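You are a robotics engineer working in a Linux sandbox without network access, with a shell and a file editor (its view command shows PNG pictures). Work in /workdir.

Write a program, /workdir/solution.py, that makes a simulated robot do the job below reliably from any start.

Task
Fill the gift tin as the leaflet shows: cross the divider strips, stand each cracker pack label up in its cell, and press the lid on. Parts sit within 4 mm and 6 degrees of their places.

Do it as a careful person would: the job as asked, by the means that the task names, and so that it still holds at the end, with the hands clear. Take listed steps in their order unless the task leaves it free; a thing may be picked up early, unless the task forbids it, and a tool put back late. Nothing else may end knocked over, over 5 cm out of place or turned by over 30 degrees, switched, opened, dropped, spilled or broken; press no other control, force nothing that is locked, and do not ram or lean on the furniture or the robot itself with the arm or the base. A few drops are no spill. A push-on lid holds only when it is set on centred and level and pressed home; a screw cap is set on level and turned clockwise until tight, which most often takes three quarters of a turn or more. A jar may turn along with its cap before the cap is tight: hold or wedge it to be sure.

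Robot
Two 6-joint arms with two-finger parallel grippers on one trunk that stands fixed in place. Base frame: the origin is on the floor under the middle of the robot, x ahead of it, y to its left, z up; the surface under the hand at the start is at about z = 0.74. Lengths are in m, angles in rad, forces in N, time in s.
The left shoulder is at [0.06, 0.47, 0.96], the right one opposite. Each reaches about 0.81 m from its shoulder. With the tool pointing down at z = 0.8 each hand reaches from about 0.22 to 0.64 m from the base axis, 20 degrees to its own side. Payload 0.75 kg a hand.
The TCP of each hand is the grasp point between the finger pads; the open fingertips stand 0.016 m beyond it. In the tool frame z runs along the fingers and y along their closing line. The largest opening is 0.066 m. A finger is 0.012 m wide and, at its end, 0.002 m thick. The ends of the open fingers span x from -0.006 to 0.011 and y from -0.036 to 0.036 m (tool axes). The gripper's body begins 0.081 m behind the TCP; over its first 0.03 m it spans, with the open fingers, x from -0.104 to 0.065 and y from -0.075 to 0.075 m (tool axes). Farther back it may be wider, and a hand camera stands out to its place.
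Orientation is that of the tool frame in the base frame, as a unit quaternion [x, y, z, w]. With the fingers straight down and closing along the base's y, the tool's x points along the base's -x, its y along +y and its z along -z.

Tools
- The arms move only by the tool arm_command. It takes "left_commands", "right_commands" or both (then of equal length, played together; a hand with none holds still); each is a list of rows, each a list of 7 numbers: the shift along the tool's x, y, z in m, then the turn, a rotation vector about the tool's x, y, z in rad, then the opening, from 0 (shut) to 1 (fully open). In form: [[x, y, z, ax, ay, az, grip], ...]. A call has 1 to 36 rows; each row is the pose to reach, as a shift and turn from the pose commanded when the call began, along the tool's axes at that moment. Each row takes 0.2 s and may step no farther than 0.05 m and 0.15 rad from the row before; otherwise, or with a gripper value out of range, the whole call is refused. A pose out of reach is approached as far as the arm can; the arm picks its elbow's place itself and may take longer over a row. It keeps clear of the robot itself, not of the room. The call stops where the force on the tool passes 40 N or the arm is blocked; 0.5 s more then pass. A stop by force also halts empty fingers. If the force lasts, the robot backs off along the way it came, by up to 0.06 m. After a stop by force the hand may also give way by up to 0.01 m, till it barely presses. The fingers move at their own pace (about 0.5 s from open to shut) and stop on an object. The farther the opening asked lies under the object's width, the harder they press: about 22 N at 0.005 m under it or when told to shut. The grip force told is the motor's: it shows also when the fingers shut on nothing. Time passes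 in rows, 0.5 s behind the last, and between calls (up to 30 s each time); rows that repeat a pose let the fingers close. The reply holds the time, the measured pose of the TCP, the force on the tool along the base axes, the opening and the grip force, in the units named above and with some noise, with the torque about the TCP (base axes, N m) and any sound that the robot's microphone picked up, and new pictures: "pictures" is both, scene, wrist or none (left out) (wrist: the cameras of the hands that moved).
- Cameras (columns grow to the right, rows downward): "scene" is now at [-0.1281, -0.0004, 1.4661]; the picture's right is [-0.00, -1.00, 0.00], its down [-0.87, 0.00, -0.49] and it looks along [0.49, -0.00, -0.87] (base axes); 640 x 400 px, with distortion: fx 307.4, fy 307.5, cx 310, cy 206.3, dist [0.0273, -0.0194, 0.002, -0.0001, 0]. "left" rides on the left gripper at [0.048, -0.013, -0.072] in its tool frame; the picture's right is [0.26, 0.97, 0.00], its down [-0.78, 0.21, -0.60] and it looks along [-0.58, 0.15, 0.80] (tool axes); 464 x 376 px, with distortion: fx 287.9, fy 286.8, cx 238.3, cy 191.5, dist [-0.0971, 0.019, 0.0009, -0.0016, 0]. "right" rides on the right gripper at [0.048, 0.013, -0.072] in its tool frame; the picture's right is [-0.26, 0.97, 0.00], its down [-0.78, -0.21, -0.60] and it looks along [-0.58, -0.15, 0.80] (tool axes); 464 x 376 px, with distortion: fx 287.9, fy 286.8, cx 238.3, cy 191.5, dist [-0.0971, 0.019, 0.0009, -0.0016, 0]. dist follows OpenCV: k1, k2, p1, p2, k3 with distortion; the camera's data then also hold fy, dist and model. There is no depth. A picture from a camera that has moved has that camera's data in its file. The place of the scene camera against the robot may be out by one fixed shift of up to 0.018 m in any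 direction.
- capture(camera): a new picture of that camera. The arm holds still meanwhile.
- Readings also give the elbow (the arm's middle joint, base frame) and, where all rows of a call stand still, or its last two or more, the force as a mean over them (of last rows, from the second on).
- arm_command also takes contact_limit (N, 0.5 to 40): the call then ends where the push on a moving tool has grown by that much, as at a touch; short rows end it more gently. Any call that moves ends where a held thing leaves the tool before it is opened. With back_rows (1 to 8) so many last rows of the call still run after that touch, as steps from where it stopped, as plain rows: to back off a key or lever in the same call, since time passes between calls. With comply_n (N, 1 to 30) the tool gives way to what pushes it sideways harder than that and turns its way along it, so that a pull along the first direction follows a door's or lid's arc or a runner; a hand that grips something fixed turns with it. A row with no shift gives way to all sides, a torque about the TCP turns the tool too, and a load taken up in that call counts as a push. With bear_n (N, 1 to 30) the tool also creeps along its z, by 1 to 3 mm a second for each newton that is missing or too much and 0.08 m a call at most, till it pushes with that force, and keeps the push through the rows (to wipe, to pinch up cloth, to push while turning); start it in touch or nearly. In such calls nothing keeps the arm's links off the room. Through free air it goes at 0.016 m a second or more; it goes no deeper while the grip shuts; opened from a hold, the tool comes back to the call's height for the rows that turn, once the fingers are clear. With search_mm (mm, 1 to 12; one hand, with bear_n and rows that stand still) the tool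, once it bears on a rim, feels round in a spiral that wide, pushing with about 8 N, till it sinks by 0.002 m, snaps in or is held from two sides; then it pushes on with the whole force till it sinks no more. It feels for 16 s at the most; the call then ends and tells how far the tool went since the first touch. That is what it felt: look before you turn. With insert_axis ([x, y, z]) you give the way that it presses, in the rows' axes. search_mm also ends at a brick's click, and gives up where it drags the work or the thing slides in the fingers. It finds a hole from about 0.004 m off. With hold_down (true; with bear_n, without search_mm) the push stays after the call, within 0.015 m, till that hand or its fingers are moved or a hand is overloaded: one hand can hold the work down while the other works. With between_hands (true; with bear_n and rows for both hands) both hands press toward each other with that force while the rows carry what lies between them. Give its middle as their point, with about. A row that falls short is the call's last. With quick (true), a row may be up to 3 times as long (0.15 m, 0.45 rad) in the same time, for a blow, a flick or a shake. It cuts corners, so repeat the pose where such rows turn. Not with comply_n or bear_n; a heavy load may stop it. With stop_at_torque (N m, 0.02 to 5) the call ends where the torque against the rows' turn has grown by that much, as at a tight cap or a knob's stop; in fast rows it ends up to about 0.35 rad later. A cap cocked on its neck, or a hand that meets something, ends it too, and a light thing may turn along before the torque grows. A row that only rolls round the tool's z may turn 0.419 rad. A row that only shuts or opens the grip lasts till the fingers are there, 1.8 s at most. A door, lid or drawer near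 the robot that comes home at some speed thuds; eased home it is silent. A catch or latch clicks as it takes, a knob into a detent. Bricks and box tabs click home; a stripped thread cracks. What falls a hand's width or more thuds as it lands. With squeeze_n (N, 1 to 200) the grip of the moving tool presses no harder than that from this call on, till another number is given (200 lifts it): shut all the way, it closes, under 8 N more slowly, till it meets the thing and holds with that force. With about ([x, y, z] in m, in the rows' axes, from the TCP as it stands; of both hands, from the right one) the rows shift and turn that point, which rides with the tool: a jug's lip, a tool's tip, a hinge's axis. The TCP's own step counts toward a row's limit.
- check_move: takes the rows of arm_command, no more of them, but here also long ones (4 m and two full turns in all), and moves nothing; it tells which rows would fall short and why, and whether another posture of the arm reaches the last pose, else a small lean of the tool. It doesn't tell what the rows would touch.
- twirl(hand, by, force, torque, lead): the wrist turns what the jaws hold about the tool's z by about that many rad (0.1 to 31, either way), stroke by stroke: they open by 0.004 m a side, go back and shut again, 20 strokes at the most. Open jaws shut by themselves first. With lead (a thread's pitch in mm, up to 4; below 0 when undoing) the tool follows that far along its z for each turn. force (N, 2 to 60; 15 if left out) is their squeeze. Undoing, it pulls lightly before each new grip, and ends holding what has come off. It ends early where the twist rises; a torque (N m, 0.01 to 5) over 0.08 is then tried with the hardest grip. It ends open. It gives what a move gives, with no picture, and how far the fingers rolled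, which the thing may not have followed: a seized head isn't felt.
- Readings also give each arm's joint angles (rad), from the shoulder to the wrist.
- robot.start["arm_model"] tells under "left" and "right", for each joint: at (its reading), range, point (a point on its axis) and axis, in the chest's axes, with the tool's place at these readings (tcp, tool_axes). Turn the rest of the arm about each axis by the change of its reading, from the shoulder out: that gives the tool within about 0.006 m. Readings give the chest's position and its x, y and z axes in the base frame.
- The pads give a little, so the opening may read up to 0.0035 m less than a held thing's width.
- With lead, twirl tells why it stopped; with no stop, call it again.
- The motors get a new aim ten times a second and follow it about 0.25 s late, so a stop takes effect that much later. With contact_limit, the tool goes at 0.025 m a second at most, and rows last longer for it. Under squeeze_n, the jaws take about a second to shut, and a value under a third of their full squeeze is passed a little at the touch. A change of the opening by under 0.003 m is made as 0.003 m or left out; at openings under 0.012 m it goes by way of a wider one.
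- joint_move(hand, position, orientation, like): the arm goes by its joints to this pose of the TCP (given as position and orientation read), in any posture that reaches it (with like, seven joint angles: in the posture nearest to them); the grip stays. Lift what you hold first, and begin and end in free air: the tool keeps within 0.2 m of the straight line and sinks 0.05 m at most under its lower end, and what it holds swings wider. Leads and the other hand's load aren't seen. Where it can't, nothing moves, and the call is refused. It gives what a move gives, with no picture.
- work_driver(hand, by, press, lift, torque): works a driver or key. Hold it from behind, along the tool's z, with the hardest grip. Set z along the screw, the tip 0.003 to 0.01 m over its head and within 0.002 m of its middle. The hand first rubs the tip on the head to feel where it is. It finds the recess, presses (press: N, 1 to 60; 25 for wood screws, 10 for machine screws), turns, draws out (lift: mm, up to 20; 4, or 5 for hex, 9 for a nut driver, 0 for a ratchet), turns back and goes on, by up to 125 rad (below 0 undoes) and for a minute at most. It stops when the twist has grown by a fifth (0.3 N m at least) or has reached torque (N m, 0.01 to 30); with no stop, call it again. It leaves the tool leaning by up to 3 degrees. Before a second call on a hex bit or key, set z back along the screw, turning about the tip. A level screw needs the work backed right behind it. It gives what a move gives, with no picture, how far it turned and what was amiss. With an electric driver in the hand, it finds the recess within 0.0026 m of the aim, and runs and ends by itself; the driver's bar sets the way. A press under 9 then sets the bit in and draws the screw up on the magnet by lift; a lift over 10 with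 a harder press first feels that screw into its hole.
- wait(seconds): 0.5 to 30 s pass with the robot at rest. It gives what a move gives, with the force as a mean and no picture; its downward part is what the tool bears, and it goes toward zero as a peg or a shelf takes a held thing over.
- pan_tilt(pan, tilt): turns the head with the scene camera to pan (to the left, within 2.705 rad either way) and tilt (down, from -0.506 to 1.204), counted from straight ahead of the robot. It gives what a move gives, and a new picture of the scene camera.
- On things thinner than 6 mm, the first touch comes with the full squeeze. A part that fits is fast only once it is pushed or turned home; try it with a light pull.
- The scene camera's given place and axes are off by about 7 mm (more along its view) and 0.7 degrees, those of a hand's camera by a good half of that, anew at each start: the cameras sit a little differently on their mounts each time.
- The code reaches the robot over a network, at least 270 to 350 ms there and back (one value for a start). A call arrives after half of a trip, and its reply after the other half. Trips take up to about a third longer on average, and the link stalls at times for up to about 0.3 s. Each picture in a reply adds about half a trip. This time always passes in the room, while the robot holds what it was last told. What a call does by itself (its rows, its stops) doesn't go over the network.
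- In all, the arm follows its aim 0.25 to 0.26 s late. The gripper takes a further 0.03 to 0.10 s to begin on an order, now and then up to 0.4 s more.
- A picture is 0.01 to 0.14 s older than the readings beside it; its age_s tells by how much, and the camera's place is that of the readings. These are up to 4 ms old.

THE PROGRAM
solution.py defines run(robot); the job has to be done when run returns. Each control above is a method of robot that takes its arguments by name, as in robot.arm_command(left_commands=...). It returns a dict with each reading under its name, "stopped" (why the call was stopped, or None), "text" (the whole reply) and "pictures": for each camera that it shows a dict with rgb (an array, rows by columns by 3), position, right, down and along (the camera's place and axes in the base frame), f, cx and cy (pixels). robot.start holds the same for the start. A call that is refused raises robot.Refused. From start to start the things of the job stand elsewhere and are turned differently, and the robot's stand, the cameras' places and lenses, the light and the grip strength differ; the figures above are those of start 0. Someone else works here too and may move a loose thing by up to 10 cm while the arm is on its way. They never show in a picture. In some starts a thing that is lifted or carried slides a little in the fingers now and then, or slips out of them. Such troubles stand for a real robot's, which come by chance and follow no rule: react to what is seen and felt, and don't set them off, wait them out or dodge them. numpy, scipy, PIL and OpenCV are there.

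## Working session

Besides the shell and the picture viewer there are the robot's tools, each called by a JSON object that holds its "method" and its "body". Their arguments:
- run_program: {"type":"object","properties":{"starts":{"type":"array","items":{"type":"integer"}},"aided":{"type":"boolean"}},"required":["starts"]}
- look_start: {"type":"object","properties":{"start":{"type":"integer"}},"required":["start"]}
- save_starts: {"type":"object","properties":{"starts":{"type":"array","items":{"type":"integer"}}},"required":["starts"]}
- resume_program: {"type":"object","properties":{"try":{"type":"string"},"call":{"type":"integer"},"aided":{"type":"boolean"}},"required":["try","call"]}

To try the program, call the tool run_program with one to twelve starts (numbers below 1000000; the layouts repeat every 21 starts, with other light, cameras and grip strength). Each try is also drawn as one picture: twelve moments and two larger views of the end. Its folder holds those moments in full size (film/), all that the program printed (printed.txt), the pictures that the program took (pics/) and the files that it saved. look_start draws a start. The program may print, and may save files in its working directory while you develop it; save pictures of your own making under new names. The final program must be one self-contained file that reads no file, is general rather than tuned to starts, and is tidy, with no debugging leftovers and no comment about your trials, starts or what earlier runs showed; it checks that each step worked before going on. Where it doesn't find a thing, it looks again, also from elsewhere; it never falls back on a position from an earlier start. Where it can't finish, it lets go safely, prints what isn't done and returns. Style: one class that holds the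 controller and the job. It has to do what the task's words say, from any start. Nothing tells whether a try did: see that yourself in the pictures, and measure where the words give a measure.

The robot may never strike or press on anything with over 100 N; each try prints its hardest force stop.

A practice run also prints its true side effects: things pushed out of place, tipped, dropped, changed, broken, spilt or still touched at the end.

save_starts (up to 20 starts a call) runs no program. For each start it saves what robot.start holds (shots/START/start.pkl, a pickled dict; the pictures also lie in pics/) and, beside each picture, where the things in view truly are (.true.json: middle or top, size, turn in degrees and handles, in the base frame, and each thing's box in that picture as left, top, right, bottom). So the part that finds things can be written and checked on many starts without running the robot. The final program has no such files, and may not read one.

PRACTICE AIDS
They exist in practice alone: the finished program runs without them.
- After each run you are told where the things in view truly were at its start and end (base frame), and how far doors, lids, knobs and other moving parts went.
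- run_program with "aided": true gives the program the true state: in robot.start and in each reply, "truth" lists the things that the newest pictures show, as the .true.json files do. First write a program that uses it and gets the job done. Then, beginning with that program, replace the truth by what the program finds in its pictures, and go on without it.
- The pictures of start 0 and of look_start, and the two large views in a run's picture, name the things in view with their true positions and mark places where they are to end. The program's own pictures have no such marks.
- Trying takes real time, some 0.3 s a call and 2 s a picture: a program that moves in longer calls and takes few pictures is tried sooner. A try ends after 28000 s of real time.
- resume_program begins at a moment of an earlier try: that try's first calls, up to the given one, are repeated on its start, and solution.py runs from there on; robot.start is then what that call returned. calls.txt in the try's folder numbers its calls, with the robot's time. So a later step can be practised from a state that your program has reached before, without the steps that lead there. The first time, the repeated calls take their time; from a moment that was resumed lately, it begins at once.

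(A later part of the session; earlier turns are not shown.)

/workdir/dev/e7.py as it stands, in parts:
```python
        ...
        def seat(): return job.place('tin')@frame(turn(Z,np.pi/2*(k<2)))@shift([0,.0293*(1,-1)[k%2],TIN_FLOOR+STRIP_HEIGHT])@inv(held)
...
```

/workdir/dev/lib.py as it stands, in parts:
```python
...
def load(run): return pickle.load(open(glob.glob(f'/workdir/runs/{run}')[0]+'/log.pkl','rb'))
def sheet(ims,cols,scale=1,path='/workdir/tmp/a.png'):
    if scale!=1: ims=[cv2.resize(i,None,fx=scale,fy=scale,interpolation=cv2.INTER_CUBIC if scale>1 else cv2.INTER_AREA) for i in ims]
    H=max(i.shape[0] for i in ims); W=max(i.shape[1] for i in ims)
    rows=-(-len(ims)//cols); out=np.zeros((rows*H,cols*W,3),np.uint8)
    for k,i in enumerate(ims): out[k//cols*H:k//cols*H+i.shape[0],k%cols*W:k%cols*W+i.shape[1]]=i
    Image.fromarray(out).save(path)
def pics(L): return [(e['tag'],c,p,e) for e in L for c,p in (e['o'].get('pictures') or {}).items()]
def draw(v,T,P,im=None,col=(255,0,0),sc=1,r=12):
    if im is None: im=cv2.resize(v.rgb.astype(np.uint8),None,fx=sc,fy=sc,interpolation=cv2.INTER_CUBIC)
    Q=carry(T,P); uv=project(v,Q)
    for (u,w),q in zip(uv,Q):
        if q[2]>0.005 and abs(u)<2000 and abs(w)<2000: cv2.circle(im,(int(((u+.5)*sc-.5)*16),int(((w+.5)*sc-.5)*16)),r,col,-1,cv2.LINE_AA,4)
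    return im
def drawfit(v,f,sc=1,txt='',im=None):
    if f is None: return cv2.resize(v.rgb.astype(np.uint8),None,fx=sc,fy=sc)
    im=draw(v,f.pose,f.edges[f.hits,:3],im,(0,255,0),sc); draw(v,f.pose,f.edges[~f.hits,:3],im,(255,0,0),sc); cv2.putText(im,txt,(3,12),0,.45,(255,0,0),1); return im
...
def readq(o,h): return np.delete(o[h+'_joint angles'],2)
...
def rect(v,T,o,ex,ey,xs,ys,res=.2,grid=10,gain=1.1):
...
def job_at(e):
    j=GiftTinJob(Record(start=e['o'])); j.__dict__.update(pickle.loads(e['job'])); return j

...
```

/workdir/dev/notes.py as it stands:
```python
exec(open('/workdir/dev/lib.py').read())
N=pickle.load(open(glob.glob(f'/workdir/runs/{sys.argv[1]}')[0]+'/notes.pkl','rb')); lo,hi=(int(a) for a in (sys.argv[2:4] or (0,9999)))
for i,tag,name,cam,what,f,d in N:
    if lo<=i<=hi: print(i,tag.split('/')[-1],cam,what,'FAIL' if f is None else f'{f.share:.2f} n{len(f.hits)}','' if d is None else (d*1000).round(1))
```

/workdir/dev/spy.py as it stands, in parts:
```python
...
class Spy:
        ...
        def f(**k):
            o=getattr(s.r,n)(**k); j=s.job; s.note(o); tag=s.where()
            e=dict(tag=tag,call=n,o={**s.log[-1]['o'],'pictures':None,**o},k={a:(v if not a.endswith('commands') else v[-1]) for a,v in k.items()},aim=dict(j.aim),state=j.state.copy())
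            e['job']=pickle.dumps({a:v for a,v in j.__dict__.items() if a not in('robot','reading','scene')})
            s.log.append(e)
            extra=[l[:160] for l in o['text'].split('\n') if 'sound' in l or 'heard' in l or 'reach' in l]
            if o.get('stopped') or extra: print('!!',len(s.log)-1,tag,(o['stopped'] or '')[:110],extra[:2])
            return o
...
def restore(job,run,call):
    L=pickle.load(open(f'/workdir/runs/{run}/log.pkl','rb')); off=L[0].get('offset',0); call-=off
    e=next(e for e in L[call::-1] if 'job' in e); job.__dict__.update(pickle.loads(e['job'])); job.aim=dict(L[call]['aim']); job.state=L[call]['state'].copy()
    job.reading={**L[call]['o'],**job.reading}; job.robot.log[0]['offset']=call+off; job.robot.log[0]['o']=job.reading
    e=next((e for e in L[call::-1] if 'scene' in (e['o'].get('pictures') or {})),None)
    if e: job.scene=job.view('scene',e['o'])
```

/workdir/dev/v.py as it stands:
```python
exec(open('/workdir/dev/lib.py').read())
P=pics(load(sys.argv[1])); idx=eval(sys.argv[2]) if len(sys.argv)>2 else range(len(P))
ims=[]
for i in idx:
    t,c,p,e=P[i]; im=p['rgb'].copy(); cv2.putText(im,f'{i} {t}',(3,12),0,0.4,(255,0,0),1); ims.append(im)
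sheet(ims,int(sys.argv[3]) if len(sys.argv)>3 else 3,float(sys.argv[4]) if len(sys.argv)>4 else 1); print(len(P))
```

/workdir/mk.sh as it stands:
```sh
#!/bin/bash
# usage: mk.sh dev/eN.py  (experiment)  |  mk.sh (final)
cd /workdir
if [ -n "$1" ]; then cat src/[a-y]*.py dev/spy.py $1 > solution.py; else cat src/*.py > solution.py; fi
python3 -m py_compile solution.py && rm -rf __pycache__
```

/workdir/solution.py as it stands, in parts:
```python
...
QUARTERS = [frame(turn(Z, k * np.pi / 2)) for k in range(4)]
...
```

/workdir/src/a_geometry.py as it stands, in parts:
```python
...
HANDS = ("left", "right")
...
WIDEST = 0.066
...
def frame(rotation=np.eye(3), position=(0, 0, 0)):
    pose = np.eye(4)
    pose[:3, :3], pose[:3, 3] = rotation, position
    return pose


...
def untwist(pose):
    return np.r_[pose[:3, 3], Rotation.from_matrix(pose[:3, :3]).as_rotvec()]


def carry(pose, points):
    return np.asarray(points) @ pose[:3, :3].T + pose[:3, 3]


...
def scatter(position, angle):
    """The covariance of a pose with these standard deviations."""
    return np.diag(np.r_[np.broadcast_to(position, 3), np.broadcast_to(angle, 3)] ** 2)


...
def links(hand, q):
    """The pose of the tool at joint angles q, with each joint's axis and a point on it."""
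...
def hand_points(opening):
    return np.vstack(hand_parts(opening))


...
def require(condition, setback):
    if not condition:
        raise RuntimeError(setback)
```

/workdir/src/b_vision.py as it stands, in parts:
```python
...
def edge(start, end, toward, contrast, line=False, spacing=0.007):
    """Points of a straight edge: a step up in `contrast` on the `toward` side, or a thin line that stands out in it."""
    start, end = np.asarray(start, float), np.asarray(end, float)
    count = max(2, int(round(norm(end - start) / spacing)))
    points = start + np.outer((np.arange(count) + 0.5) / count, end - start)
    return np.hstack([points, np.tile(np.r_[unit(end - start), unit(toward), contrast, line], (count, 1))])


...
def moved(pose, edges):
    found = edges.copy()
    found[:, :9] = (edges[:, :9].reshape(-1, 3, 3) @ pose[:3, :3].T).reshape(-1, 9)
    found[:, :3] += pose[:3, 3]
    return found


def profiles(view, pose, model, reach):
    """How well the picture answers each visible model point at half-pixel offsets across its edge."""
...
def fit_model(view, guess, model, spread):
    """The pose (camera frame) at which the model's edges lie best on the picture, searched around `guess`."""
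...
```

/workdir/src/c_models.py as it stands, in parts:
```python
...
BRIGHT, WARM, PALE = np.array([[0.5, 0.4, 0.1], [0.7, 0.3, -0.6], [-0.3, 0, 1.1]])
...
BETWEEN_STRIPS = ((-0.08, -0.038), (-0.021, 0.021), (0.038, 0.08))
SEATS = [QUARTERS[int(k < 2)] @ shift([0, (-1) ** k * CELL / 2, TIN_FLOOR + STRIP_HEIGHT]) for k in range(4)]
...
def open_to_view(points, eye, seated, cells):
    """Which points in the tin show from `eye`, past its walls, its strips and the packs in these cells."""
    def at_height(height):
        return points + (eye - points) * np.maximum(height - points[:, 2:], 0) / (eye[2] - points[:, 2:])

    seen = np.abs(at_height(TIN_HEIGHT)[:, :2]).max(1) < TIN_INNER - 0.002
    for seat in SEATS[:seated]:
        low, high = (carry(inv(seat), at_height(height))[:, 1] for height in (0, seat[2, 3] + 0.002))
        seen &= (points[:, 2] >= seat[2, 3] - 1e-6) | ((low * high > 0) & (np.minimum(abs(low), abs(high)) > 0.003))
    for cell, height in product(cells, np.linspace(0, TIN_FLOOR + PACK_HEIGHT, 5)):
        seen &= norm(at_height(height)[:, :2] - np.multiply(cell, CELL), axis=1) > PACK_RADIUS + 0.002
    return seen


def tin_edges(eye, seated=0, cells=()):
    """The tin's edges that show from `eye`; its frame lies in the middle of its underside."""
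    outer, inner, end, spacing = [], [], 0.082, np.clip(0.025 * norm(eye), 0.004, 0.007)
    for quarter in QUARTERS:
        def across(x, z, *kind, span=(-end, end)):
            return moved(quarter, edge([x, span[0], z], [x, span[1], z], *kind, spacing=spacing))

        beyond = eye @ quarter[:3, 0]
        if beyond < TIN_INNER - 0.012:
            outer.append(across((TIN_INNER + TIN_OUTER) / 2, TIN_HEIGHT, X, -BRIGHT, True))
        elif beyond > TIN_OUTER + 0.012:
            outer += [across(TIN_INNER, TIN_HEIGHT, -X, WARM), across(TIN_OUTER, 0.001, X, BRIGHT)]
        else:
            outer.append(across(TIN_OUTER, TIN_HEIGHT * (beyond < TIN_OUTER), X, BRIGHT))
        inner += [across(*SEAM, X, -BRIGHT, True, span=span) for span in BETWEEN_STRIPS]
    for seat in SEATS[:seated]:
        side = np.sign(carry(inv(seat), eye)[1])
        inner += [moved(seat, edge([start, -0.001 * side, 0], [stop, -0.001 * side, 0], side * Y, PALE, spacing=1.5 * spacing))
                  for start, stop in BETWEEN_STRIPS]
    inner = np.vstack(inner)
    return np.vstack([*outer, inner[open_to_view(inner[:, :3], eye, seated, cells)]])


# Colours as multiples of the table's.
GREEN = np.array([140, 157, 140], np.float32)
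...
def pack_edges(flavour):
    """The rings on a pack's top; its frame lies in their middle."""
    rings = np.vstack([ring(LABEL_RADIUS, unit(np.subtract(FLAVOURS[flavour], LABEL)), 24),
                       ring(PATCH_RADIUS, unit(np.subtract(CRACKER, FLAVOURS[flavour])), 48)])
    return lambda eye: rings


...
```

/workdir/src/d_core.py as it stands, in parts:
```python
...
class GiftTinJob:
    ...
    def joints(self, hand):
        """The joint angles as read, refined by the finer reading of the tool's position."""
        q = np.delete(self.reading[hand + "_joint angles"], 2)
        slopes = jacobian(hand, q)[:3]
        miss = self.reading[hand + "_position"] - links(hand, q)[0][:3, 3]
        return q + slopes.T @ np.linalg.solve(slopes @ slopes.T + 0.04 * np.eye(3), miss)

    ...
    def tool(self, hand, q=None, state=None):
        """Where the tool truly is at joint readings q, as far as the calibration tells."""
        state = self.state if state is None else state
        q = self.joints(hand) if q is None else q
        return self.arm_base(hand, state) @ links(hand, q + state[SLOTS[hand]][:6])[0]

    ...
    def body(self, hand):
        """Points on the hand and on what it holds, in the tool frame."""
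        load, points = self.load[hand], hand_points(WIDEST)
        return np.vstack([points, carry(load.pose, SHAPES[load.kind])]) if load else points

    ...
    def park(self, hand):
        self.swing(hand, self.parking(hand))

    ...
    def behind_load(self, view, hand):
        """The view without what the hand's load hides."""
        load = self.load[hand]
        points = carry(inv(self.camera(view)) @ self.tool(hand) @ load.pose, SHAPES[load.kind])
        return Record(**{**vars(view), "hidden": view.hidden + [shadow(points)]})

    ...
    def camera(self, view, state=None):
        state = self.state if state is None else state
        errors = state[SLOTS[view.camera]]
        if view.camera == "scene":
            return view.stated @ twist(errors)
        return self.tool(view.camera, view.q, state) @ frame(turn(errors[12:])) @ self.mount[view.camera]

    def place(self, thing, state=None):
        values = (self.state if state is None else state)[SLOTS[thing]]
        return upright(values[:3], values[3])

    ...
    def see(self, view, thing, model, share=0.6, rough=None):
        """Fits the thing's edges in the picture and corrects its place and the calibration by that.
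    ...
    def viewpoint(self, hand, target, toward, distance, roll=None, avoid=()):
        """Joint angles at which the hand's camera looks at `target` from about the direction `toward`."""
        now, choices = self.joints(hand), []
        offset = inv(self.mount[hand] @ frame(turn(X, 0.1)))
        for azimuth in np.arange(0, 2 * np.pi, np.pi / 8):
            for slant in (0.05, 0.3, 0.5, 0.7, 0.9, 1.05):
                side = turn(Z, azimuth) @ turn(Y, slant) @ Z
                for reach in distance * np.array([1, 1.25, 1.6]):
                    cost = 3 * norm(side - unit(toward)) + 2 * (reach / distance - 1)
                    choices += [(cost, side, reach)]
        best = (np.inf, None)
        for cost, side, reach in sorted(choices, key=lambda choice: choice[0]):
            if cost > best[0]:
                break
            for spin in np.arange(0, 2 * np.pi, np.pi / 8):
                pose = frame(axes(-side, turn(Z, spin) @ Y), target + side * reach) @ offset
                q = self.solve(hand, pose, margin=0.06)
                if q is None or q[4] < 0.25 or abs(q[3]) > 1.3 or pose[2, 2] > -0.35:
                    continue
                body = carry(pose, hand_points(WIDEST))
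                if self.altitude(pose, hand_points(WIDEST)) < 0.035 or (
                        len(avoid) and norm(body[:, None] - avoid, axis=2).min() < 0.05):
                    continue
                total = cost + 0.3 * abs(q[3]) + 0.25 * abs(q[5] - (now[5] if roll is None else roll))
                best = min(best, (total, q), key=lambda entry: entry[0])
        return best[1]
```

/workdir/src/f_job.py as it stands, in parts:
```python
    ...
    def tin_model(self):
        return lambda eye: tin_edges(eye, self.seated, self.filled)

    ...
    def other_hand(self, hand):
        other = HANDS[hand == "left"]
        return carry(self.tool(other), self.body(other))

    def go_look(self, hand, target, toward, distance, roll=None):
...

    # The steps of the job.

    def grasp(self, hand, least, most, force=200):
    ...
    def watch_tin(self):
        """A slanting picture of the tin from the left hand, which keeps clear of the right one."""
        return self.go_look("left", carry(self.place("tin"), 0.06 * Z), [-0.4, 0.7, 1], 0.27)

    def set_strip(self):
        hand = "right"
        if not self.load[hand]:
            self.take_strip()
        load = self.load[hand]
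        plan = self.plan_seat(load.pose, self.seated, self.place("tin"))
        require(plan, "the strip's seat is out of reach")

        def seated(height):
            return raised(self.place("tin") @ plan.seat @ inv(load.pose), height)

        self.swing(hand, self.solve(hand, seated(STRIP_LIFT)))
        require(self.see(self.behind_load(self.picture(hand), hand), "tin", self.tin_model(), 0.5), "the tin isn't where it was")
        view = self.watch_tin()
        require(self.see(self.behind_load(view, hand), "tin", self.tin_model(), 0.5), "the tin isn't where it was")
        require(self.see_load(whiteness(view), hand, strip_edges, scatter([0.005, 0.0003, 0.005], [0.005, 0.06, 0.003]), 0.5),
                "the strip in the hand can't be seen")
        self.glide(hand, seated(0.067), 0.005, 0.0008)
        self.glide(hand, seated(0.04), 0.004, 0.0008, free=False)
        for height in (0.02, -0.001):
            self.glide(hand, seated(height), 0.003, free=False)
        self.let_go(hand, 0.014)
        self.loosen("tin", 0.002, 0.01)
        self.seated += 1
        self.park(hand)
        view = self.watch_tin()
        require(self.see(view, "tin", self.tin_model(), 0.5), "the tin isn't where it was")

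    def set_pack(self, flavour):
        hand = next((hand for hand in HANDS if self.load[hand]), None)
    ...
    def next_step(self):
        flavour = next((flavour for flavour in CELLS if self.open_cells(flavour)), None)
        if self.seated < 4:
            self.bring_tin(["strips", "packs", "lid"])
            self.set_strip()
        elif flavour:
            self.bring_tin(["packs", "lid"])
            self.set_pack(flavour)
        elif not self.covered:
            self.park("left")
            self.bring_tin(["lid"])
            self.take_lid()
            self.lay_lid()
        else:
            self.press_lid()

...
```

View /workdir/tmp/a.png

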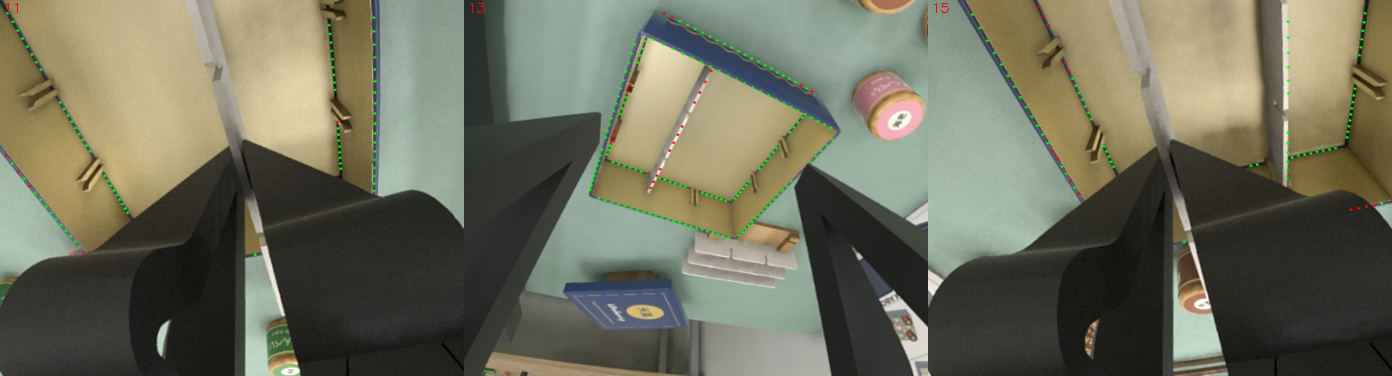

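```bash
cd /workdir && python3 - <<'E'
s=open('src/c_models.py').read()
a=s.index('    for seat in SEATS[:seated]:\n        side'); b=s.index('    inner = np.vstack(inner)')
s=s[:a]+s[b:]
s=s.replace('''# Colours as multiples of the table's.''','''def seat_edges(eye, seat, cells=()):
    """The far top edge of the strip in this seat, in the tin's frame."""
    side = np.sign(carry(inv(SEATS[seat]), eye)[1])
    top = np.vstack([moved(SEATS[seat], edge([start, -0.001 * side, 0], [stop, -0.001 * side, 0], side * Y, PALE, spacing=0.004))
                     for start, stop in BETWEEN_STRIPS])
    return top[open_to_view(top[:, :3], eye, 0, cells)]


# Colours as multiples of the table's.''')
s=s.replace("seen &= (points[:, 2] >= seat[2, 3] - 1e-6) | ((low * high > 0) & (np.minimum(abs(low), abs(high)) > 0.003))","seen &= (low * high > 0) & (np.minimum(abs(low), abs(high)) > 0.003)")
open('src/c_models.py','w').write(s)
s=open('src/f_job.py').read()
s=s.replace('''    # The steps of the job.
''','''    def shows_strip(self, view, seat):
        """Whether the top edge of a strip runs within a few millimetres of this seat's."""
        tin = inv(self.camera(view)) @ self.place("tin")
        reach = int(np.ceil(0.002 * view.focal[0] / norm(tin[:3, 3])))
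        found = profiles(view, tin, lambda eye: seat_edges(eye, seat, self.filled), reach)
        print("strip", seat, np.percentile(found.answer.max(1), [10, 25, 50]), np.median(found.answer.argmax(1)) / 2 - reach, len(found.answer))
        return found is not None and np.mean(found.answer.max(1) > 10) > 0.75

    # The steps of the job.
''')
s=s.replace('''        self.seated += 1
        self.park(hand)
        view = self.watch_tin()
        require(self.see(view, "tin", self.tin_model(), 0.5), "the tin isn't where it was")
''','''        self.seated += 1
        self.park(hand)
        view = self.watch_tin()
        require(self.see(view, "tin", self.tin_model(), 0.5), "the tin isn't where it was")
        self.shows_strip(view, self.seated - 1)
''')
open('src/f_job.py','w').write(s)
E
cat > dev/e12.py <<'E'
def experiment(job,spy):
    restore(job,RUN,CALL)
    while not job.closed: job.next_step()
    for h in HANDS: job.park(h)
E
cat > rs.sh <<'E'
#!/bin/bash
# rs.sh RUN CALL [experiment]
cd /workdir; (echo "RUN,CALL='$1',$2"; cat ${3:-dev/e12.py}) > tmp/e.py; ./mk.sh tmp/e.py
E
chmod +x rs.sh; ./rs.sh 020_start5 56
```

```text
(no output)
```

{"method": "resume_program", "body": {"try": "020_start5", "call": 56, "aided": true}}

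```text
start 5: the program ran to its end; ended at 262 s after 28 calls; force stops 0; side effects: tin strip is still touched; picture: runs/021_start5/film.png
truly, at the start (base frame, m): gift tin middle [0.378, -0.005, 0.772], turned -93.0 degrees; divider strip middle [0.52, -0.135, 0.765], turned 4.0 degrees; divider strip middle [0.522, -0.169, 0.765], turned 4.0 degrees; divider strip middle [0.524, -0.203, 0.765], turned 4.0 degrees; divider strip middle [0.526, -0.237, 0.765], turned 4.0 degrees; seaweed cracker pack middle [0.597, -0.071, 0.767], turned -61.0 degrees; soy cracker pack middle [0.527, 0.188, 0.767], turned 48.0 degrees; soy cracker pack middle [0.34, 0.201, 0.767], turned 139.0 degrees; soy cracker pack middle [0.433, 0.182, 0.767], turned 23.0 degrees; seaweed cracker pack middle [0.386, 0.294, 0.767], turned -110.0 degrees; shrimp cracker pack middle [0.52, 0.103, 0.767], turned 107.0 degrees; seaweed cracker pack middle [0.712, 0.239, 0.767], turned 156.0 degrees; seaweed cracker pack middle [0.648, 0.132, 0.767], turned -179.0 degrees; soy cracker pack middle [0.631, 0.282, 0.767], turned 13.0 degrees; tin lid middle [0.392, -0.387, 0.794], turned -61.0 degrees; scorched heating bar middle [0.53, 0.505, 0.758], turned 0.0 degrees
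truly, at the end (base frame, m): gift tin middle [0.378, -0.008, 0.772], turned -94.0 degrees; divider strip middle [0.349, -0.006, 0.761], turned 86.0 degrees; divider strip middle [0.407, -0.01, 0.761], turned 86.0 degrees; divider strip middle [0.408, -0.001, 0.832], turned 155.0 degrees; divider strip middle [0.526, -0.237, 0.765], turned 4.0 degrees; soy cracker pack middle [0.527, 0.188, 0.767], turned 48.0 degrees; soy cracker pack middle [0.34, 0.201, 0.767], turned 139.0 degrees; soy cracker pack middle [0.433, 0.182, 0.767], turned 23.0 degrees; seaweed cracker pack middle [0.386, 0.294, 0.767], turned -110.0 degrees; shrimp cracker pack middle [0.52, 0.103, 0.767], turned 107.0 degrees; seaweed cracker pack middle [0.648, 0.132, 0.767], turned -179.0 degrees; soy cracker pack middle [0.631, 0.282, 0.767], turned 13.0 degrees; tin lid middle [0.392, -0.387, 0.794], turned -61.0 degrees; strip rack middle [0.523, -0.186, 0.749], turned -86.0 degrees; lid block middle [0.392, -0.387, 0.77], turned -61.0 degrees; leaflet middle [0.819, -0.022, 0.873], turned -90.0 degrees
strip 1 [71.2 92.2 97.2] -1.5 29
!! 28 next_step/set_strip/swing  ['right hand out of reach, approached as far as the arm can: row 12 (row 12: the arm would meet the other arm; short by 0.008 m and 0.087 rad)']
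Traceback (most recent call last):
RuntimeError: the right arm was stopped

calls 29 pics 4
```

```bash
cd /workdir && python3 - <<'E'
exec(open('dev/lib.py').read())
def pts(o,h):
    q=readq(o,h); P,_,piv=links(h,q)
    return carry(P,hand_points(WIDEST)),np.linspace(piv[2],piv[3],8),P
for run,i in (('021_start5',28),('018_start5',72),('020_start5',31),('018_start5',56),('018_start5',66)):
    o=load(run)[i]['o']; a,fa,Pa=pts(o,'left'); b,fb,Pb=pts(o,'right')
    D=lambda u,v: norm(u[:,None]-v,axis=2)
    d=D(a,b); k=np.unravel_index(d.argmin(),d.shape)
    print(run,i,round(d.min(),3),hand_points(WIDEST)[k[0]],hand_points(WIDEST)[k[1]],round(D(a,fb).min(),3),round(D(fa,b).min(),3),round(D(fa,fb).min(),3))
E
```

```text
021_start5 28 0.019 [-0.06  0.02 -0.08] [-0.04 -0.04 -0.18] 0.026 0.117 0.172
018_start5 72 0.017 [-0.1   0.02 -0.13] [ 0.    0.04 -0.22] 0.04 0.107 0.165
020_start5 31 0.048 [-0.03 -0.06 -0.05] [-0.04  0.04 -0.22] 0.107 0.201 0.253
018_start5 56 0.155 [-0.1   0.02 -0.08] [0.01 0.04 0.02] 0.323 0.309 0.463
018_start5 66 0.2 [-0.    0.03  0.02] [0.01 0.04 0.02] 0.315 0.366 0.442
```

```bash
cd /workdir && python3 - <<'E'
s=open('src/f_job.py').read()
s=s.replace('''        return carry(self.tool(other), self.body(other))
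''','''        pivots = links(other, self.joints(other))[2]
        return np.vstack([carry(self.tool(other), self.body(other)), np.linspace(pivots[2], pivots[3], 12)])
''')
s=s.replace('''        self.shows_strip(view, self.seated - 1)
''','''        self.park("left")
        self.shows_strip(view, self.seated - 1)
''')
open('src/f_job.py','w').write(s)
s=open('src/d_core.py').read()
s=s.replace("axis=2).min() < 0.05)","axis=2).min() < 0.06)")
open('src/d_core.py','w').write(s)
E
cat runs/021_start5/calls.txt | tail -14 | tr '\n' ';'; python3 - <<'E'
exec(open('/workdir/dev/lib.py').read())
L=load('021_start5')
for i,e in enumerate(L[15:],15): print(i+56,e['tag'],e.get('call'))
E
```

```text
71 220.8 s arm_command;72 221.1 s capture;73 227.9 s arm_command;74 228.3 s capture;75 232.0 s arm_command;76 234.7 s arm_command;77 237.2 s arm_command;78 240.9 s arm_command;79 243.4 s arm_command;80 245.1 s arm_command;81 248.2 s arm_command;82 251.5 s arm_command;83 258.6 s arm_command;84 261.9 s arm_command;71 set_strip/watch_tin/swing arm_command
72 next_step/set_strip/watch_tin capture
73 set_strip/take_strip/swing arm_command
74 next_step/set_strip/take_strip capture
75 set_strip/take_strip/glide arm_command
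76 take_strip/glide/glide arm_command
77 take_strip/glide/glide arm_command
78 set_strip/take_strip/glide arm_command
79 take_strip/glide/glide arm_command
80 take_strip/grasp/squeeze arm_command
81 set_strip/take_strip/glide arm_command
82 set_strip/take_strip/glide arm_command
83 next_step/set_strip/swing arm_command
84 next_step/set_strip/swing arm_command
```

```bash
cd /workdir && cat > dev/e12.py <<'E'
def experiment(job,spy):
    restore(job,RUN,CALL)
    if not job.load['left']: job.park('left')
    while not job.closed: job.next_step()
    for h in HANDS: job.park(h)
E
./rs.sh 021_start5 72
```

```text
(no output)
```

{"method": "resume_program", "body": {"try": "021_start5", "call": 72, "aided": true}}

```text
start 5: the program ran to its end; ended at 551 s after 98 calls; force stops 0; side effects: tin shrimp is still touched; picture: runs/022_start5/film.png
truly, at the start (base frame, m): gift tin middle [0.378, -0.005, 0.772], turned -93.0 degrees; divider strip middle [0.52, -0.135, 0.765], turned 4.0 degrees; divider strip middle [0.522, -0.169, 0.765], turned 4.0 degrees; divider strip middle [0.524, -0.203, 0.765], turned 4.0 degrees; divider strip middle [0.526, -0.237, 0.765], turned 4.0 degrees; seaweed cracker pack middle [0.597, -0.071, 0.767], turned -61.0 degrees; soy cracker pack middle [0.527, 0.188, 0.767], turned 48.0 degrees; soy cracker pack middle [0.34, 0.201, 0.767], turned 139.0 degrees; soy cracker pack middle [0.433, 0.182, 0.767], turned 23.0 degrees; seaweed cracker pack middle [0.386, 0.294, 0.767], turned -110.0 degrees; shrimp cracker pack middle [0.52, 0.103, 0.767], turned 107.0 degrees; seaweed cracker pack middle [0.712, 0.239, 0.767], turned 156.0 degrees; seaweed cracker pack middle [0.648, 0.132, 0.767], turned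 -179.0 degrees; soy cracker pack middle [0.631, 0.282, 0.767], turned 13.0 degrees; tin lid middle [0.392, -0.387, 0.794], turned -61.0 degrees; scorched heating bar middle [0.53, 0.505, 0.758], turned 0.0 degrees
truly, at the end (base frame, m): gift tin middle [0.296, 0.009, 0.772], turned -89.0 degrees; divider strip middle [0.267, 0.008, 0.761], turned 91.0 degrees; divider strip middle [0.325, 0.009, 0.761], turned 91.0 degrees; divider strip middle [0.296, 0.037, 0.761], turned -179.0 degrees; divider strip middle [0.297, -0.019, 0.786], turned 0.0 degrees; seaweed cracker pack middle [0.597, -0.071, 0.767], turned -61.0 degrees; soy cracker pack middle [0.527, 0.188, 0.767], turned 48.0 degrees; soy cracker pack middle [0.34, 0.201, 0.767], turned 139.0 degrees; soy cracker pack middle [0.433, 0.182, 0.767], turned 23.0 degrees; seaweed cracker pack middle [0.386, 0.294, 0.767], turned -110.0 degrees; shrimp cracker pack middle [0.298, 0.007, 0.849], turned 70.0 degrees; seaweed cracker pack middle [0.712, 0.239, 0.767], turned 156.0 degrees; seaweed cracker pack middle [0.648, 0.132, 0.767], turned -179.0 degrees; soy cracker pack middle [0.631, 0.282, 0.767], turned 13.0 degrees; tin lid middle [0.392, -0.387, 0.794], turned -61.0 degrees; lid block middle [0.392, -0.387, 0.77], turned -61.0 degrees
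strip 2 [35.4 66.1 75.6] -1.0 30
strip 3 [-6.9 -6.5 -5.3] -1.5 30
Traceback (most recent call last):
RuntimeError: the pack in the hand can't be seen

calls 99 pics 18
```

```bash
cd /workdir && python3 dev/notes.py 022_start5 && python3 dev/v.py 022_start5 "[2,3,4,6,7,8,11,15,16,17]" 4 0.75; python3 - <<'E'
exec(open('/workdir/dev/lib.py').read())
L=load('022_start5')
for i,e in enumerate(L[26:62],26): 
    j=job_at(e); print(i+72,e['tag'][-26:],e.get('call')[:3],j.tool('right')[:3,3]*1000,e['o']['right_force'],e['o']['right_opening'])
E
```

```text
3 take_strip right rack 0.89 n45 
12 set_strip right tin 1.00 n60 
15 watch_tin left tin 0.97 n120 
15 watch_tin left right 0.99 n81 [-4.3 -0.4 -0.4 -7.2  1.6  3.3]
29 watch_tin left tin 0.94 n154 
32 take_strip right rack FAIL 
34 take_strip right rack FAIL 
37 take_strip right rack 1.00 n29 
46 set_strip right tin 0.90 n62 
48 watch_tin left tin 0.87 n106 
48 watch_tin left right 0.99 n80 [-1.2  0.3 -0.2  5.  -6.1  1.9]
64 watch_tin left tin 0.91 n147 
67 study_tin left tin 0.98 n133 
80 study_tin left tin 0.95 n132 
83 study_tin left tin 0.81 n139 
86 study_tin right tin 0.90 n131 
89 study_tin right tin 0.83 n133 
92 take_pack left pack 0.86 n72 
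98 check_pack left left FAIL [ 0. -0. -0. -0. -0. -0.]
18
98 set_strip/park/swing arm [ 425.03 -330.76 1036.01] [11.4, 4.7, 1.8] 0.0659
99 set_strip/park/swing arm [ 298.72 -468.91 1048.75] [3.5, 0.6, 1.3] 0.0659
100 set_strip/watch_tin/swing arm [ 298.55 -468.98 1048.79] [2.1, 1.7, 1.3] 0.0659
101 t_step/set_strip/watch_tin cap [ 298.55 -468.98 1048.79] [2.1, 1.7, 1.3] 0.0659
102 set_strip/park/swing arm [ 298.61 -469.03 1048.85] [1.3, 0.1, 0.6] 0.0659
103 set_strip/take_strip/swing arm [ 532.42 -239.75  871.49] [-1.8, -0.6, -1.5] 0.0659
104 _step/set_strip/take_strip cap [ 532.42 -239.75  871.49] [-1.8, -0.6, -1.5] 0.0659
105 set_strip/take_strip/swing arm [ 529.13 -308.53  872.26] [7.6, 2.5, -2.3] 0.0659
106 _step/set_strip/take_strip cap [ 529.13 -308.53  872.26] [7.6, 2.5, -2.3] 0.0659
107 set_strip/take_strip/swing arm [ 470.09 -213.08  874.51] [13.1, 9.0, -2.1] 0.0659
108 set_strip/take_strip/swing arm [ 468.76 -213.24  874.6 ] [0.6, 0.6, -0.6] 0.0659
109 _step/set_strip/take_strip cap [ 468.76 -213.24  874.6 ] [0.6, 0.6, -0.6] 0.0659
110 set_strip/take_strip/swing arm [ 527.95 -240.58  869.77] [1.7, 0.3, -0.5] 0.0659
111 set_strip/take_strip/glide arm [ 530.34 -240.05  810.07] [3.3, 1.7, -0.5] 0.0243
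112 set_strip/take_strip/glide arm [ 528.28 -240.39  784.02] [5.6, 3.1, -1.1] 0.0243
113 take_strip/glide/glide arm [ 530.13 -239.35  785.89] [3.9, 2.3, -3.1] 0.0243
114 take_strip/grasp/squeeze arm [ 530.17 -239.4   785.96] [5.3, 2.7, -0.2] 0.0013
115 set_strip/take_strip/glide arm [ 529.51 -239.42  805.3 ] [3.6, 2.9, -2.2] 0.0013
116 set_strip/take_strip/glide arm [ 529.73 -239.86  865.07] [5.6, 2.9, -1.8] 0.0013
117 next_step/set_strip/swing arm [378.65 -35.57 854.57] [-6.0, -7.4, -2.4] 0.0013
118 next_step/set_strip cap [378.65 -35.57 854.57] [-6.0, -7.4, -2.4] 0.0013
119 set_strip/watch_tin/swing arm [378.96 -34.97 855.51] [-2.2, -2.9, -0.6] 0.0013
120 t_step/set_strip/watch_tin cap [378.96 -34.97 855.51] [-2.2, -2.9, -0.6] 0.0013
121 next_step/set_strip/glide arm [381.79 -36.95 848.81] [3.8, 5.8, -1.2] 0.0013
122 set_strip/glide/glide arm [380.13 -38.72 847.35] [-4.2, -5.8, -4.1] 0.0013
123 set_strip/glide/glide arm [382.15 -35.95 851.45] [4.9, 7.2, 1.4] 0.0013
124 set_strip/glide/glide arm [382.14 -37.13 849.68] [-1.3, -1.8, -1.6] 0.0013
125 set_strip/glide/glide arm [380.95 -38.2  849.94] [-7.0, -9.3, -3.3] 0.0013
126 next_step/set_strip/glide arm [380.63 -35.51 824.01] [6.0, 9.2, -1.3] 0.0013
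127 set_strip/glide/glide arm [381.05 -36.14 822.88] [3.4, 5.4, -1.1] 0.0013
128 set_strip/glide/glide arm [381.08 -36.55 822.57] [7.5, 10.8, 0.6] 0.0013
129 next_step/set_strip/glide arm [381.6  -35.76 810.51] [-4.0, -7.4, 3.1] 0.0013
130 next_step/set_strip/glide arm [385.34 -30.92 804.74] [-9.5, -13.0, 17.0] 0.0013
131 set_strip/let_go/squeeze arm [385.65 -31.27 804.83] [1.2, 1.5, 0.3] 0.0141
132 set_strip/let_go/glide arm [385.72 -32.63 840.51] [2.7, 3.1, -1.1] 0.0141
133 set_strip/let_go/glide arm [385.09 -30.93 888.13] [7.8, 10.7, -1.6] 0.0659
```

View /workdir/tmp/a.png

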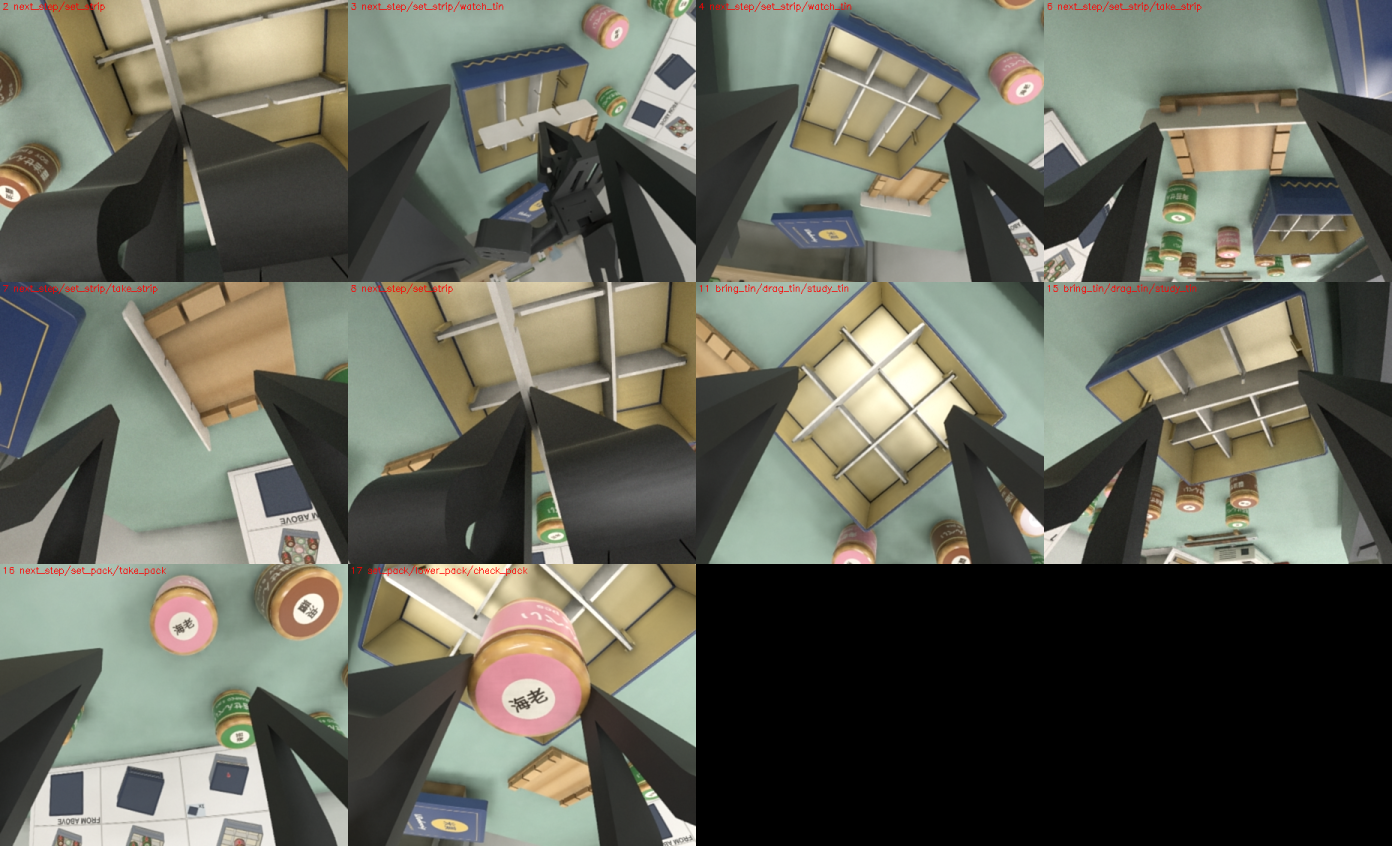

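```bash
cd /workdir && python3 - <<'E'
exec(open('/workdir/dev/lib.py').read())
ims=[]
P=pics(load('020_start5'))
for i in (11,15):
    t,c,p,e=P[i]; j=job_at(e); v=j.view(c,e['o']); f=j.see(j.behind_load(v,c),'tin',j.tin_model(),0.)
    eye=inv(f.pose)[:3,3]; print(eye)
    if i==11:
        ims.append(rect(v,f.pose,(86.75,0,0),(0,1,0),(0,0,1),(10,50),(0,50),.15,5))
        ims.append(rect(v,f.pose,(82,0,0),(0,1,0),(0,0,1),(10,50),(0,50),.15,5))
        ims.append(rect(v,f.pose,(86.75,0,0),(0,1,0),(0,0,1),(-50,-10),(0,50),.15,5))
P=pics(load('022_start5'))
t,c,p,e=P[2]; ims.append(cv2.resize(p['rgb'][60:190,110:230],None,fx=2.5,fy=2.5,interpolation=cv2.INTER_CUBIC))
t,c,p,e=P[6]; ims.append(cv2.resize(p['rgb'][130:200,130:260],None,fx=3,fy=3,interpolation=cv2.INTER_CUBIC))
t,c,p,e=P[11]; ims.append(cv2.resize(p['rgb'][30:280,100:420],None,fx=1.3,fy=1.3,interpolation=cv2.INTER_CUBIC))
sheet(ims,3)
E
```

```text
[-0.04 -0.05  0.18]
[ 0.02 -0.05  0.18]
```

View /workdir/tmp/a.png

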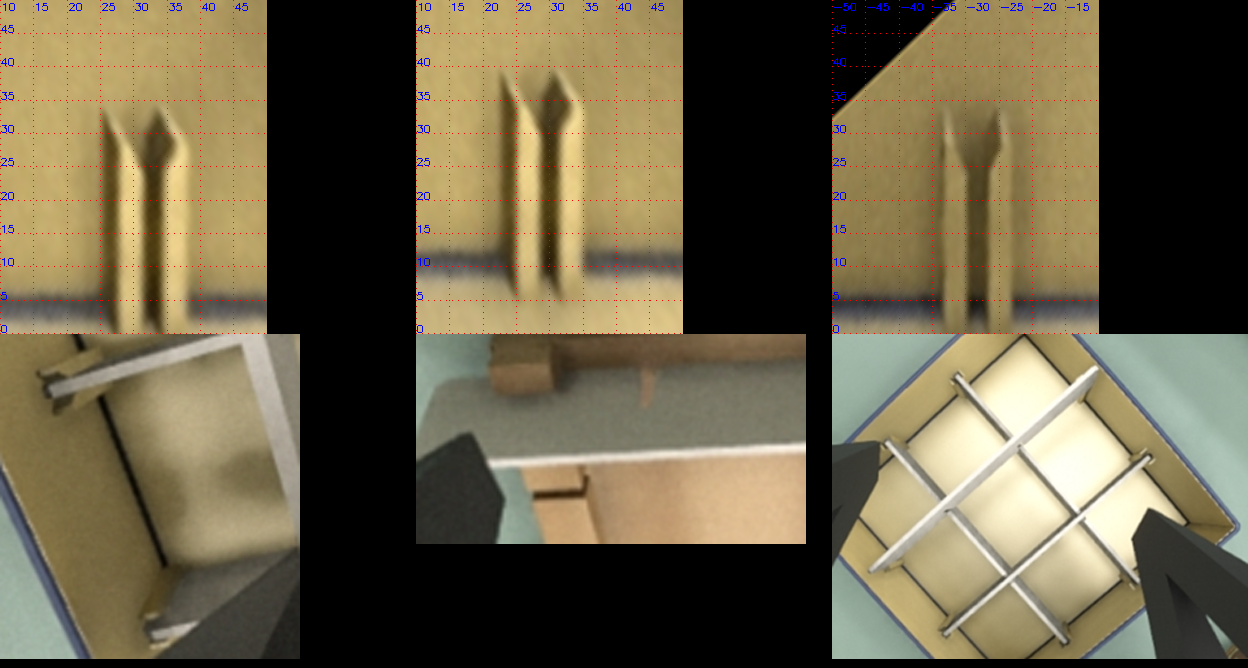

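```bash
cd /workdir && python3 - <<'E'
exec(open('/workdir/dev/lib.py').read())
for run in ('020_start5','021_start5','022_start5'):
    L=load(run)
    for i,e in enumerate(L):
        if i and (e['tag'].endswith('set_strip/glide') or 'set_strip/glide/glide' in e['tag'] or 'let_go/squeeze' in e['tag']) and job_at(e).load['right']:
            j=job_at(e); S=inv(j.place('tin')@SEATS[j.seated])@j.tool('right')@j.load['right'].pose
            if S[0,0]<0: S=S@QUARTERS[2]
            print(run[:3],i,j.seated,(untwist(S)*1000).round(1),e['o']['right_force'])
P=pics(load('022_start5')); ims=[]
for i,b in ((9,None),(10,None),(15,None),(13,None)):
    ims.append(P[i][2]['rgb'][30:260,60:400])
sheet(ims,2,1.9)
E
```

```text
020 32 0 [ 0.1  0.1 69.2  0.6 -1.1  2.2] [1.1, 2.9, -0.2]
020 33 0 [-1.2  0.1 65.6  1.3  4.5  0.4] [-4.1, -6.7, -3.0]
020 34 0 [ 1.8 -1.  69.4 -2.6 -7.  -0. ] [7.0, 11.2, 0.9]
020 35 0 [ 0.5 -0.2 68.7  0.6 -1.1  0.1] [-5.2, -11.1, -1.7]
020 36 0 [ 0.6 -0.4 68.1 -0.2 -2.4 -0.1] [2.2, 3.7, -1.1]
020 37 0 [-1.3  0.8 38.5  3.8  2.7  4.1] [-5.9, -8.7, -1.7]
020 38 0 [ 0.1 -1.  42.2 -1.5 -0.5 -4.6] [1.7, 2.0, 0.2]
020 39 0 [-0.7  0.2 40.4  4.4  6.   0.3] [-6.1, -12.2, -2.5]
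020 40 0 [-0.6 -0.3 18.1  2.4  6.1  1.2] [7.9, 12.6, -1.4]
020 41 0 [-1.1 -0.2  1.5  0.3  5.7  2.6] [-1.6, -2.5, 0.8]
020 42 0 [-1.4 -0.3  2.7  1.8  8.7  2.3] [-4.5, -8.5, 1.3]
021 4 1 [-0.1 -2.2 67.7 -0.6  0.1  2.8] [-1.8, -3.1, -1.3]
021 5 1 [-0.1 -0.5 67.1  1.1  2.4  3.1] [-7.0, -10.0, -3.2]
021 6 1 [ 0.4  0.7 40.9 -1.5 -0.4  3.2] [-7.0, -9.8, -1.3]
021 7 1 [ 0.8  0.2 40.5 -0.4  0.1  0.6] [9.5, 12.3, -0.3]
021 8 1 [ 0.2  0.5 41.   1.1  2.4  0.7] [-7.0, -8.1, -1.5]
021 9 1 [ 0.4  0.2 19.6 -0.8  0.6 -1.2] [6.5, 9.1, -1.8]
021 10 1 [ 0.9 -0.4  1.4 -3.  -1.6 -0.8] [-8.6, -12.1, 0.0]
021 11 1 [ 1.  -0.6  1.8 -3.3 -2.  -0.8] [-2.6, -3.4, 0.2]
022 16 2 [ 1.1  0.4 66.7  3.1 -3.5 -0.4] [1.2, 0.2, -2.3]
022 17 2 [ 0.1  0.6 67.3  1.9 -3.   1.2] [9.9, 16.6, 0.8]
022 18 2 [ 0.1  0.5 43.8  3.3 -2.7  2.3] [0.5, 0.1, 0.4]
022 19 2 [ 0.6  0.6 43.9  0.2 -3.2 -5. ] [-9.5, -16.1, 0.8]
022 20 2 [ 0.1 -0.2 40.2 -0.7 -2.6 -1.8] [-1.5, -2.5, -0.3]
022 21 2 [ 0.1 -0.1 22.8 -0.6 -1.7 -0.6] [-7.4, -13.5, -1.5]
022 22 2 [ 0.2  0.2  0.3  0.6 -1.2  2.3] [-2.1, -3.1, -0.1]
022 23 2 [ 1.1  1.3  2.6  2.9 -4.6  2.7] [0.5, 2.3, 1.2]
022 49 3 [ 0.9  0.2 66.9  1.7  0.5  0.4] [3.8, 5.8, -1.2]
022 50 3 [-0.7 -1.7 65.4 -3.8  4.2  0.8] [-4.2, -5.8, -4.1]
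022 51 3 [ 1.2  1.2 69.5  5.7 -1.8  0.9] [4.9, 7.2, 1.4]
022 52 3 [ 1.2  0.  67.7  1.8 -2.8  1.5] [-1.3, -1.8, -1.6]
022 53 3 [ 0.1 -1.2 68.  -4.1  2.2  1.4] [-7.0, -9.3, -3.3]
022 54 3 [-0.4  1.5 42.1  4.8 -1.4 -1.5] [6.0, 9.2, -1.3]
022 55 3 [ 0.1  0.9 40.9  3.9 -2.6 -0.7] [3.4, 5.4, -1.1]
022 56 3 [ 0.1  0.5 40.6  2.8 -2.  -1.1] [7.5, 10.8, 0.6]
022 57 3 [ 0.6  1.4 28.6 11.1 -3.4 -1.6] [-4.0, -7.4, 3.1]
022 58 3 [  4.1   6.6  22.7  33.4 -17.6  -1.8] [-9.5, -13.0, 17.0]
022 59 3 [  4.4   6.2  22.8  31.  -20.3  -1.9] [1.2, 1.5, 0.3]
```

View /workdir/tmp/a.png

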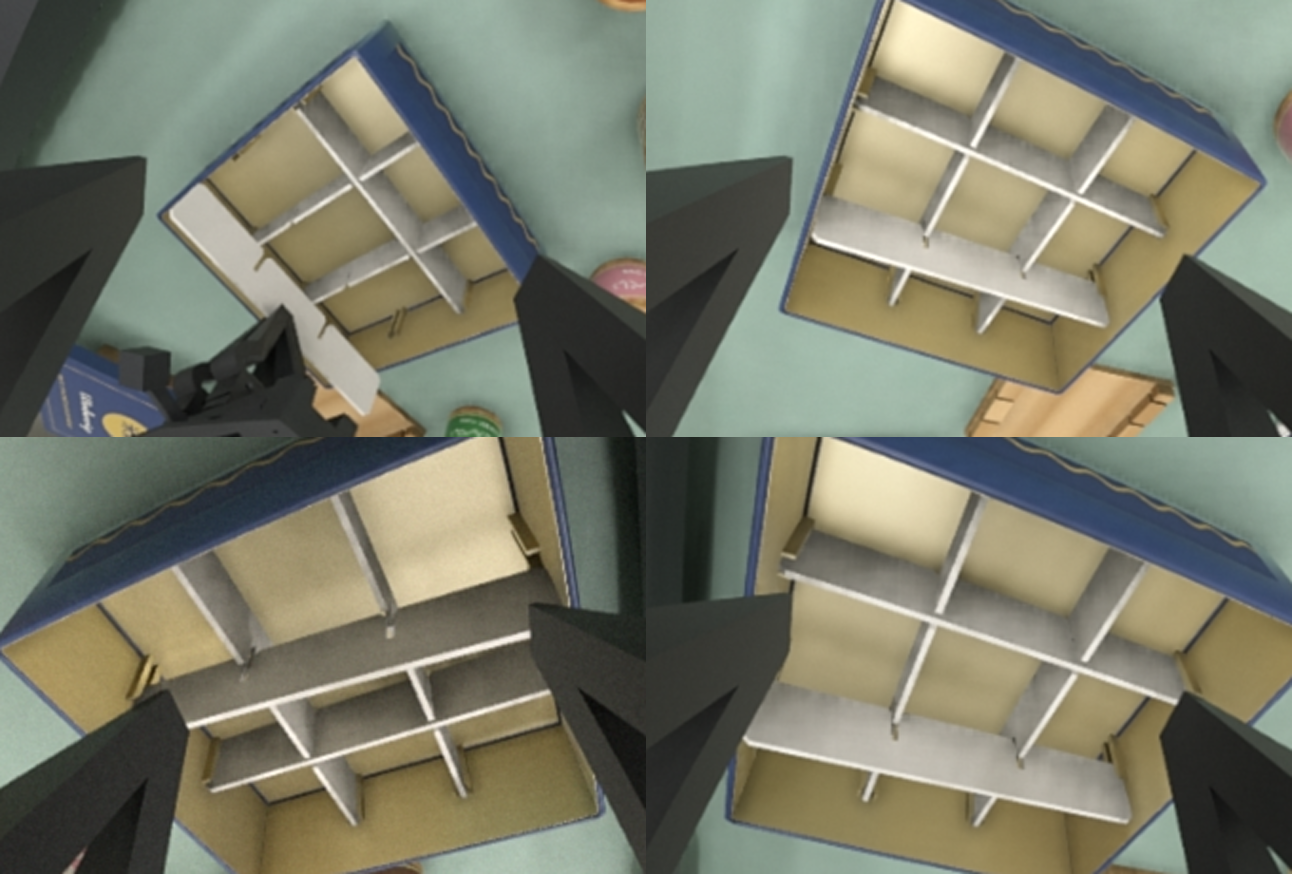

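```bash
cd /workdir && python3 - <<'E'
exec(open('/workdir/dev/lib.py').read())
P=pics(load('022_start5')); t,c,p,e=P[17]; j=job_at(e); v=j.view(c,e['o'])
print(e['o']['left_opening'],[ (t['centre'],t['tilt']) for t in e['o']['truth'] if 'shrimp' in t['name']],(j.tool('left')@j.load['left'].pose)[:3,3]*1000)
G=inv(j.camera(v))@j.tool(c)@j.load[c].pose; m=pack_edges('shrimp')
f=fit_model(v,G,m,scatter([0.004, 0.0007, 0.004], [0.01, 0.08, 0.001])); print(f.share,untwist(inv(G)@f.pose)*1000)
ims=[draw(v,G,m(0)[:,:3],sc=1.6)[30:420,150:600],drawfit(v,f,1.6)[30:420,150:600]]
f=fit_model(v,G,m,scatter([0.004, 0.002, 0.004], [0.08, 0.08, 0.001])); print(f.share,untwist(inv(G)@f.pose)*1000)
ims.append(drawfit(v,f,1.6)[30:420,150:600])
sheet(ims,3)
E
```

```text
0.048 [([0.298, 0.007, 0.849], 0)] [299.8    7.48 875.66]
0.582089552238806 [ 0.03 -0.05  1.95 -3.42  9.95 -0.  ]
0.6567164179104478 [ 0.12 -0.06  1.77 -9.6   7.61  0.02]
```

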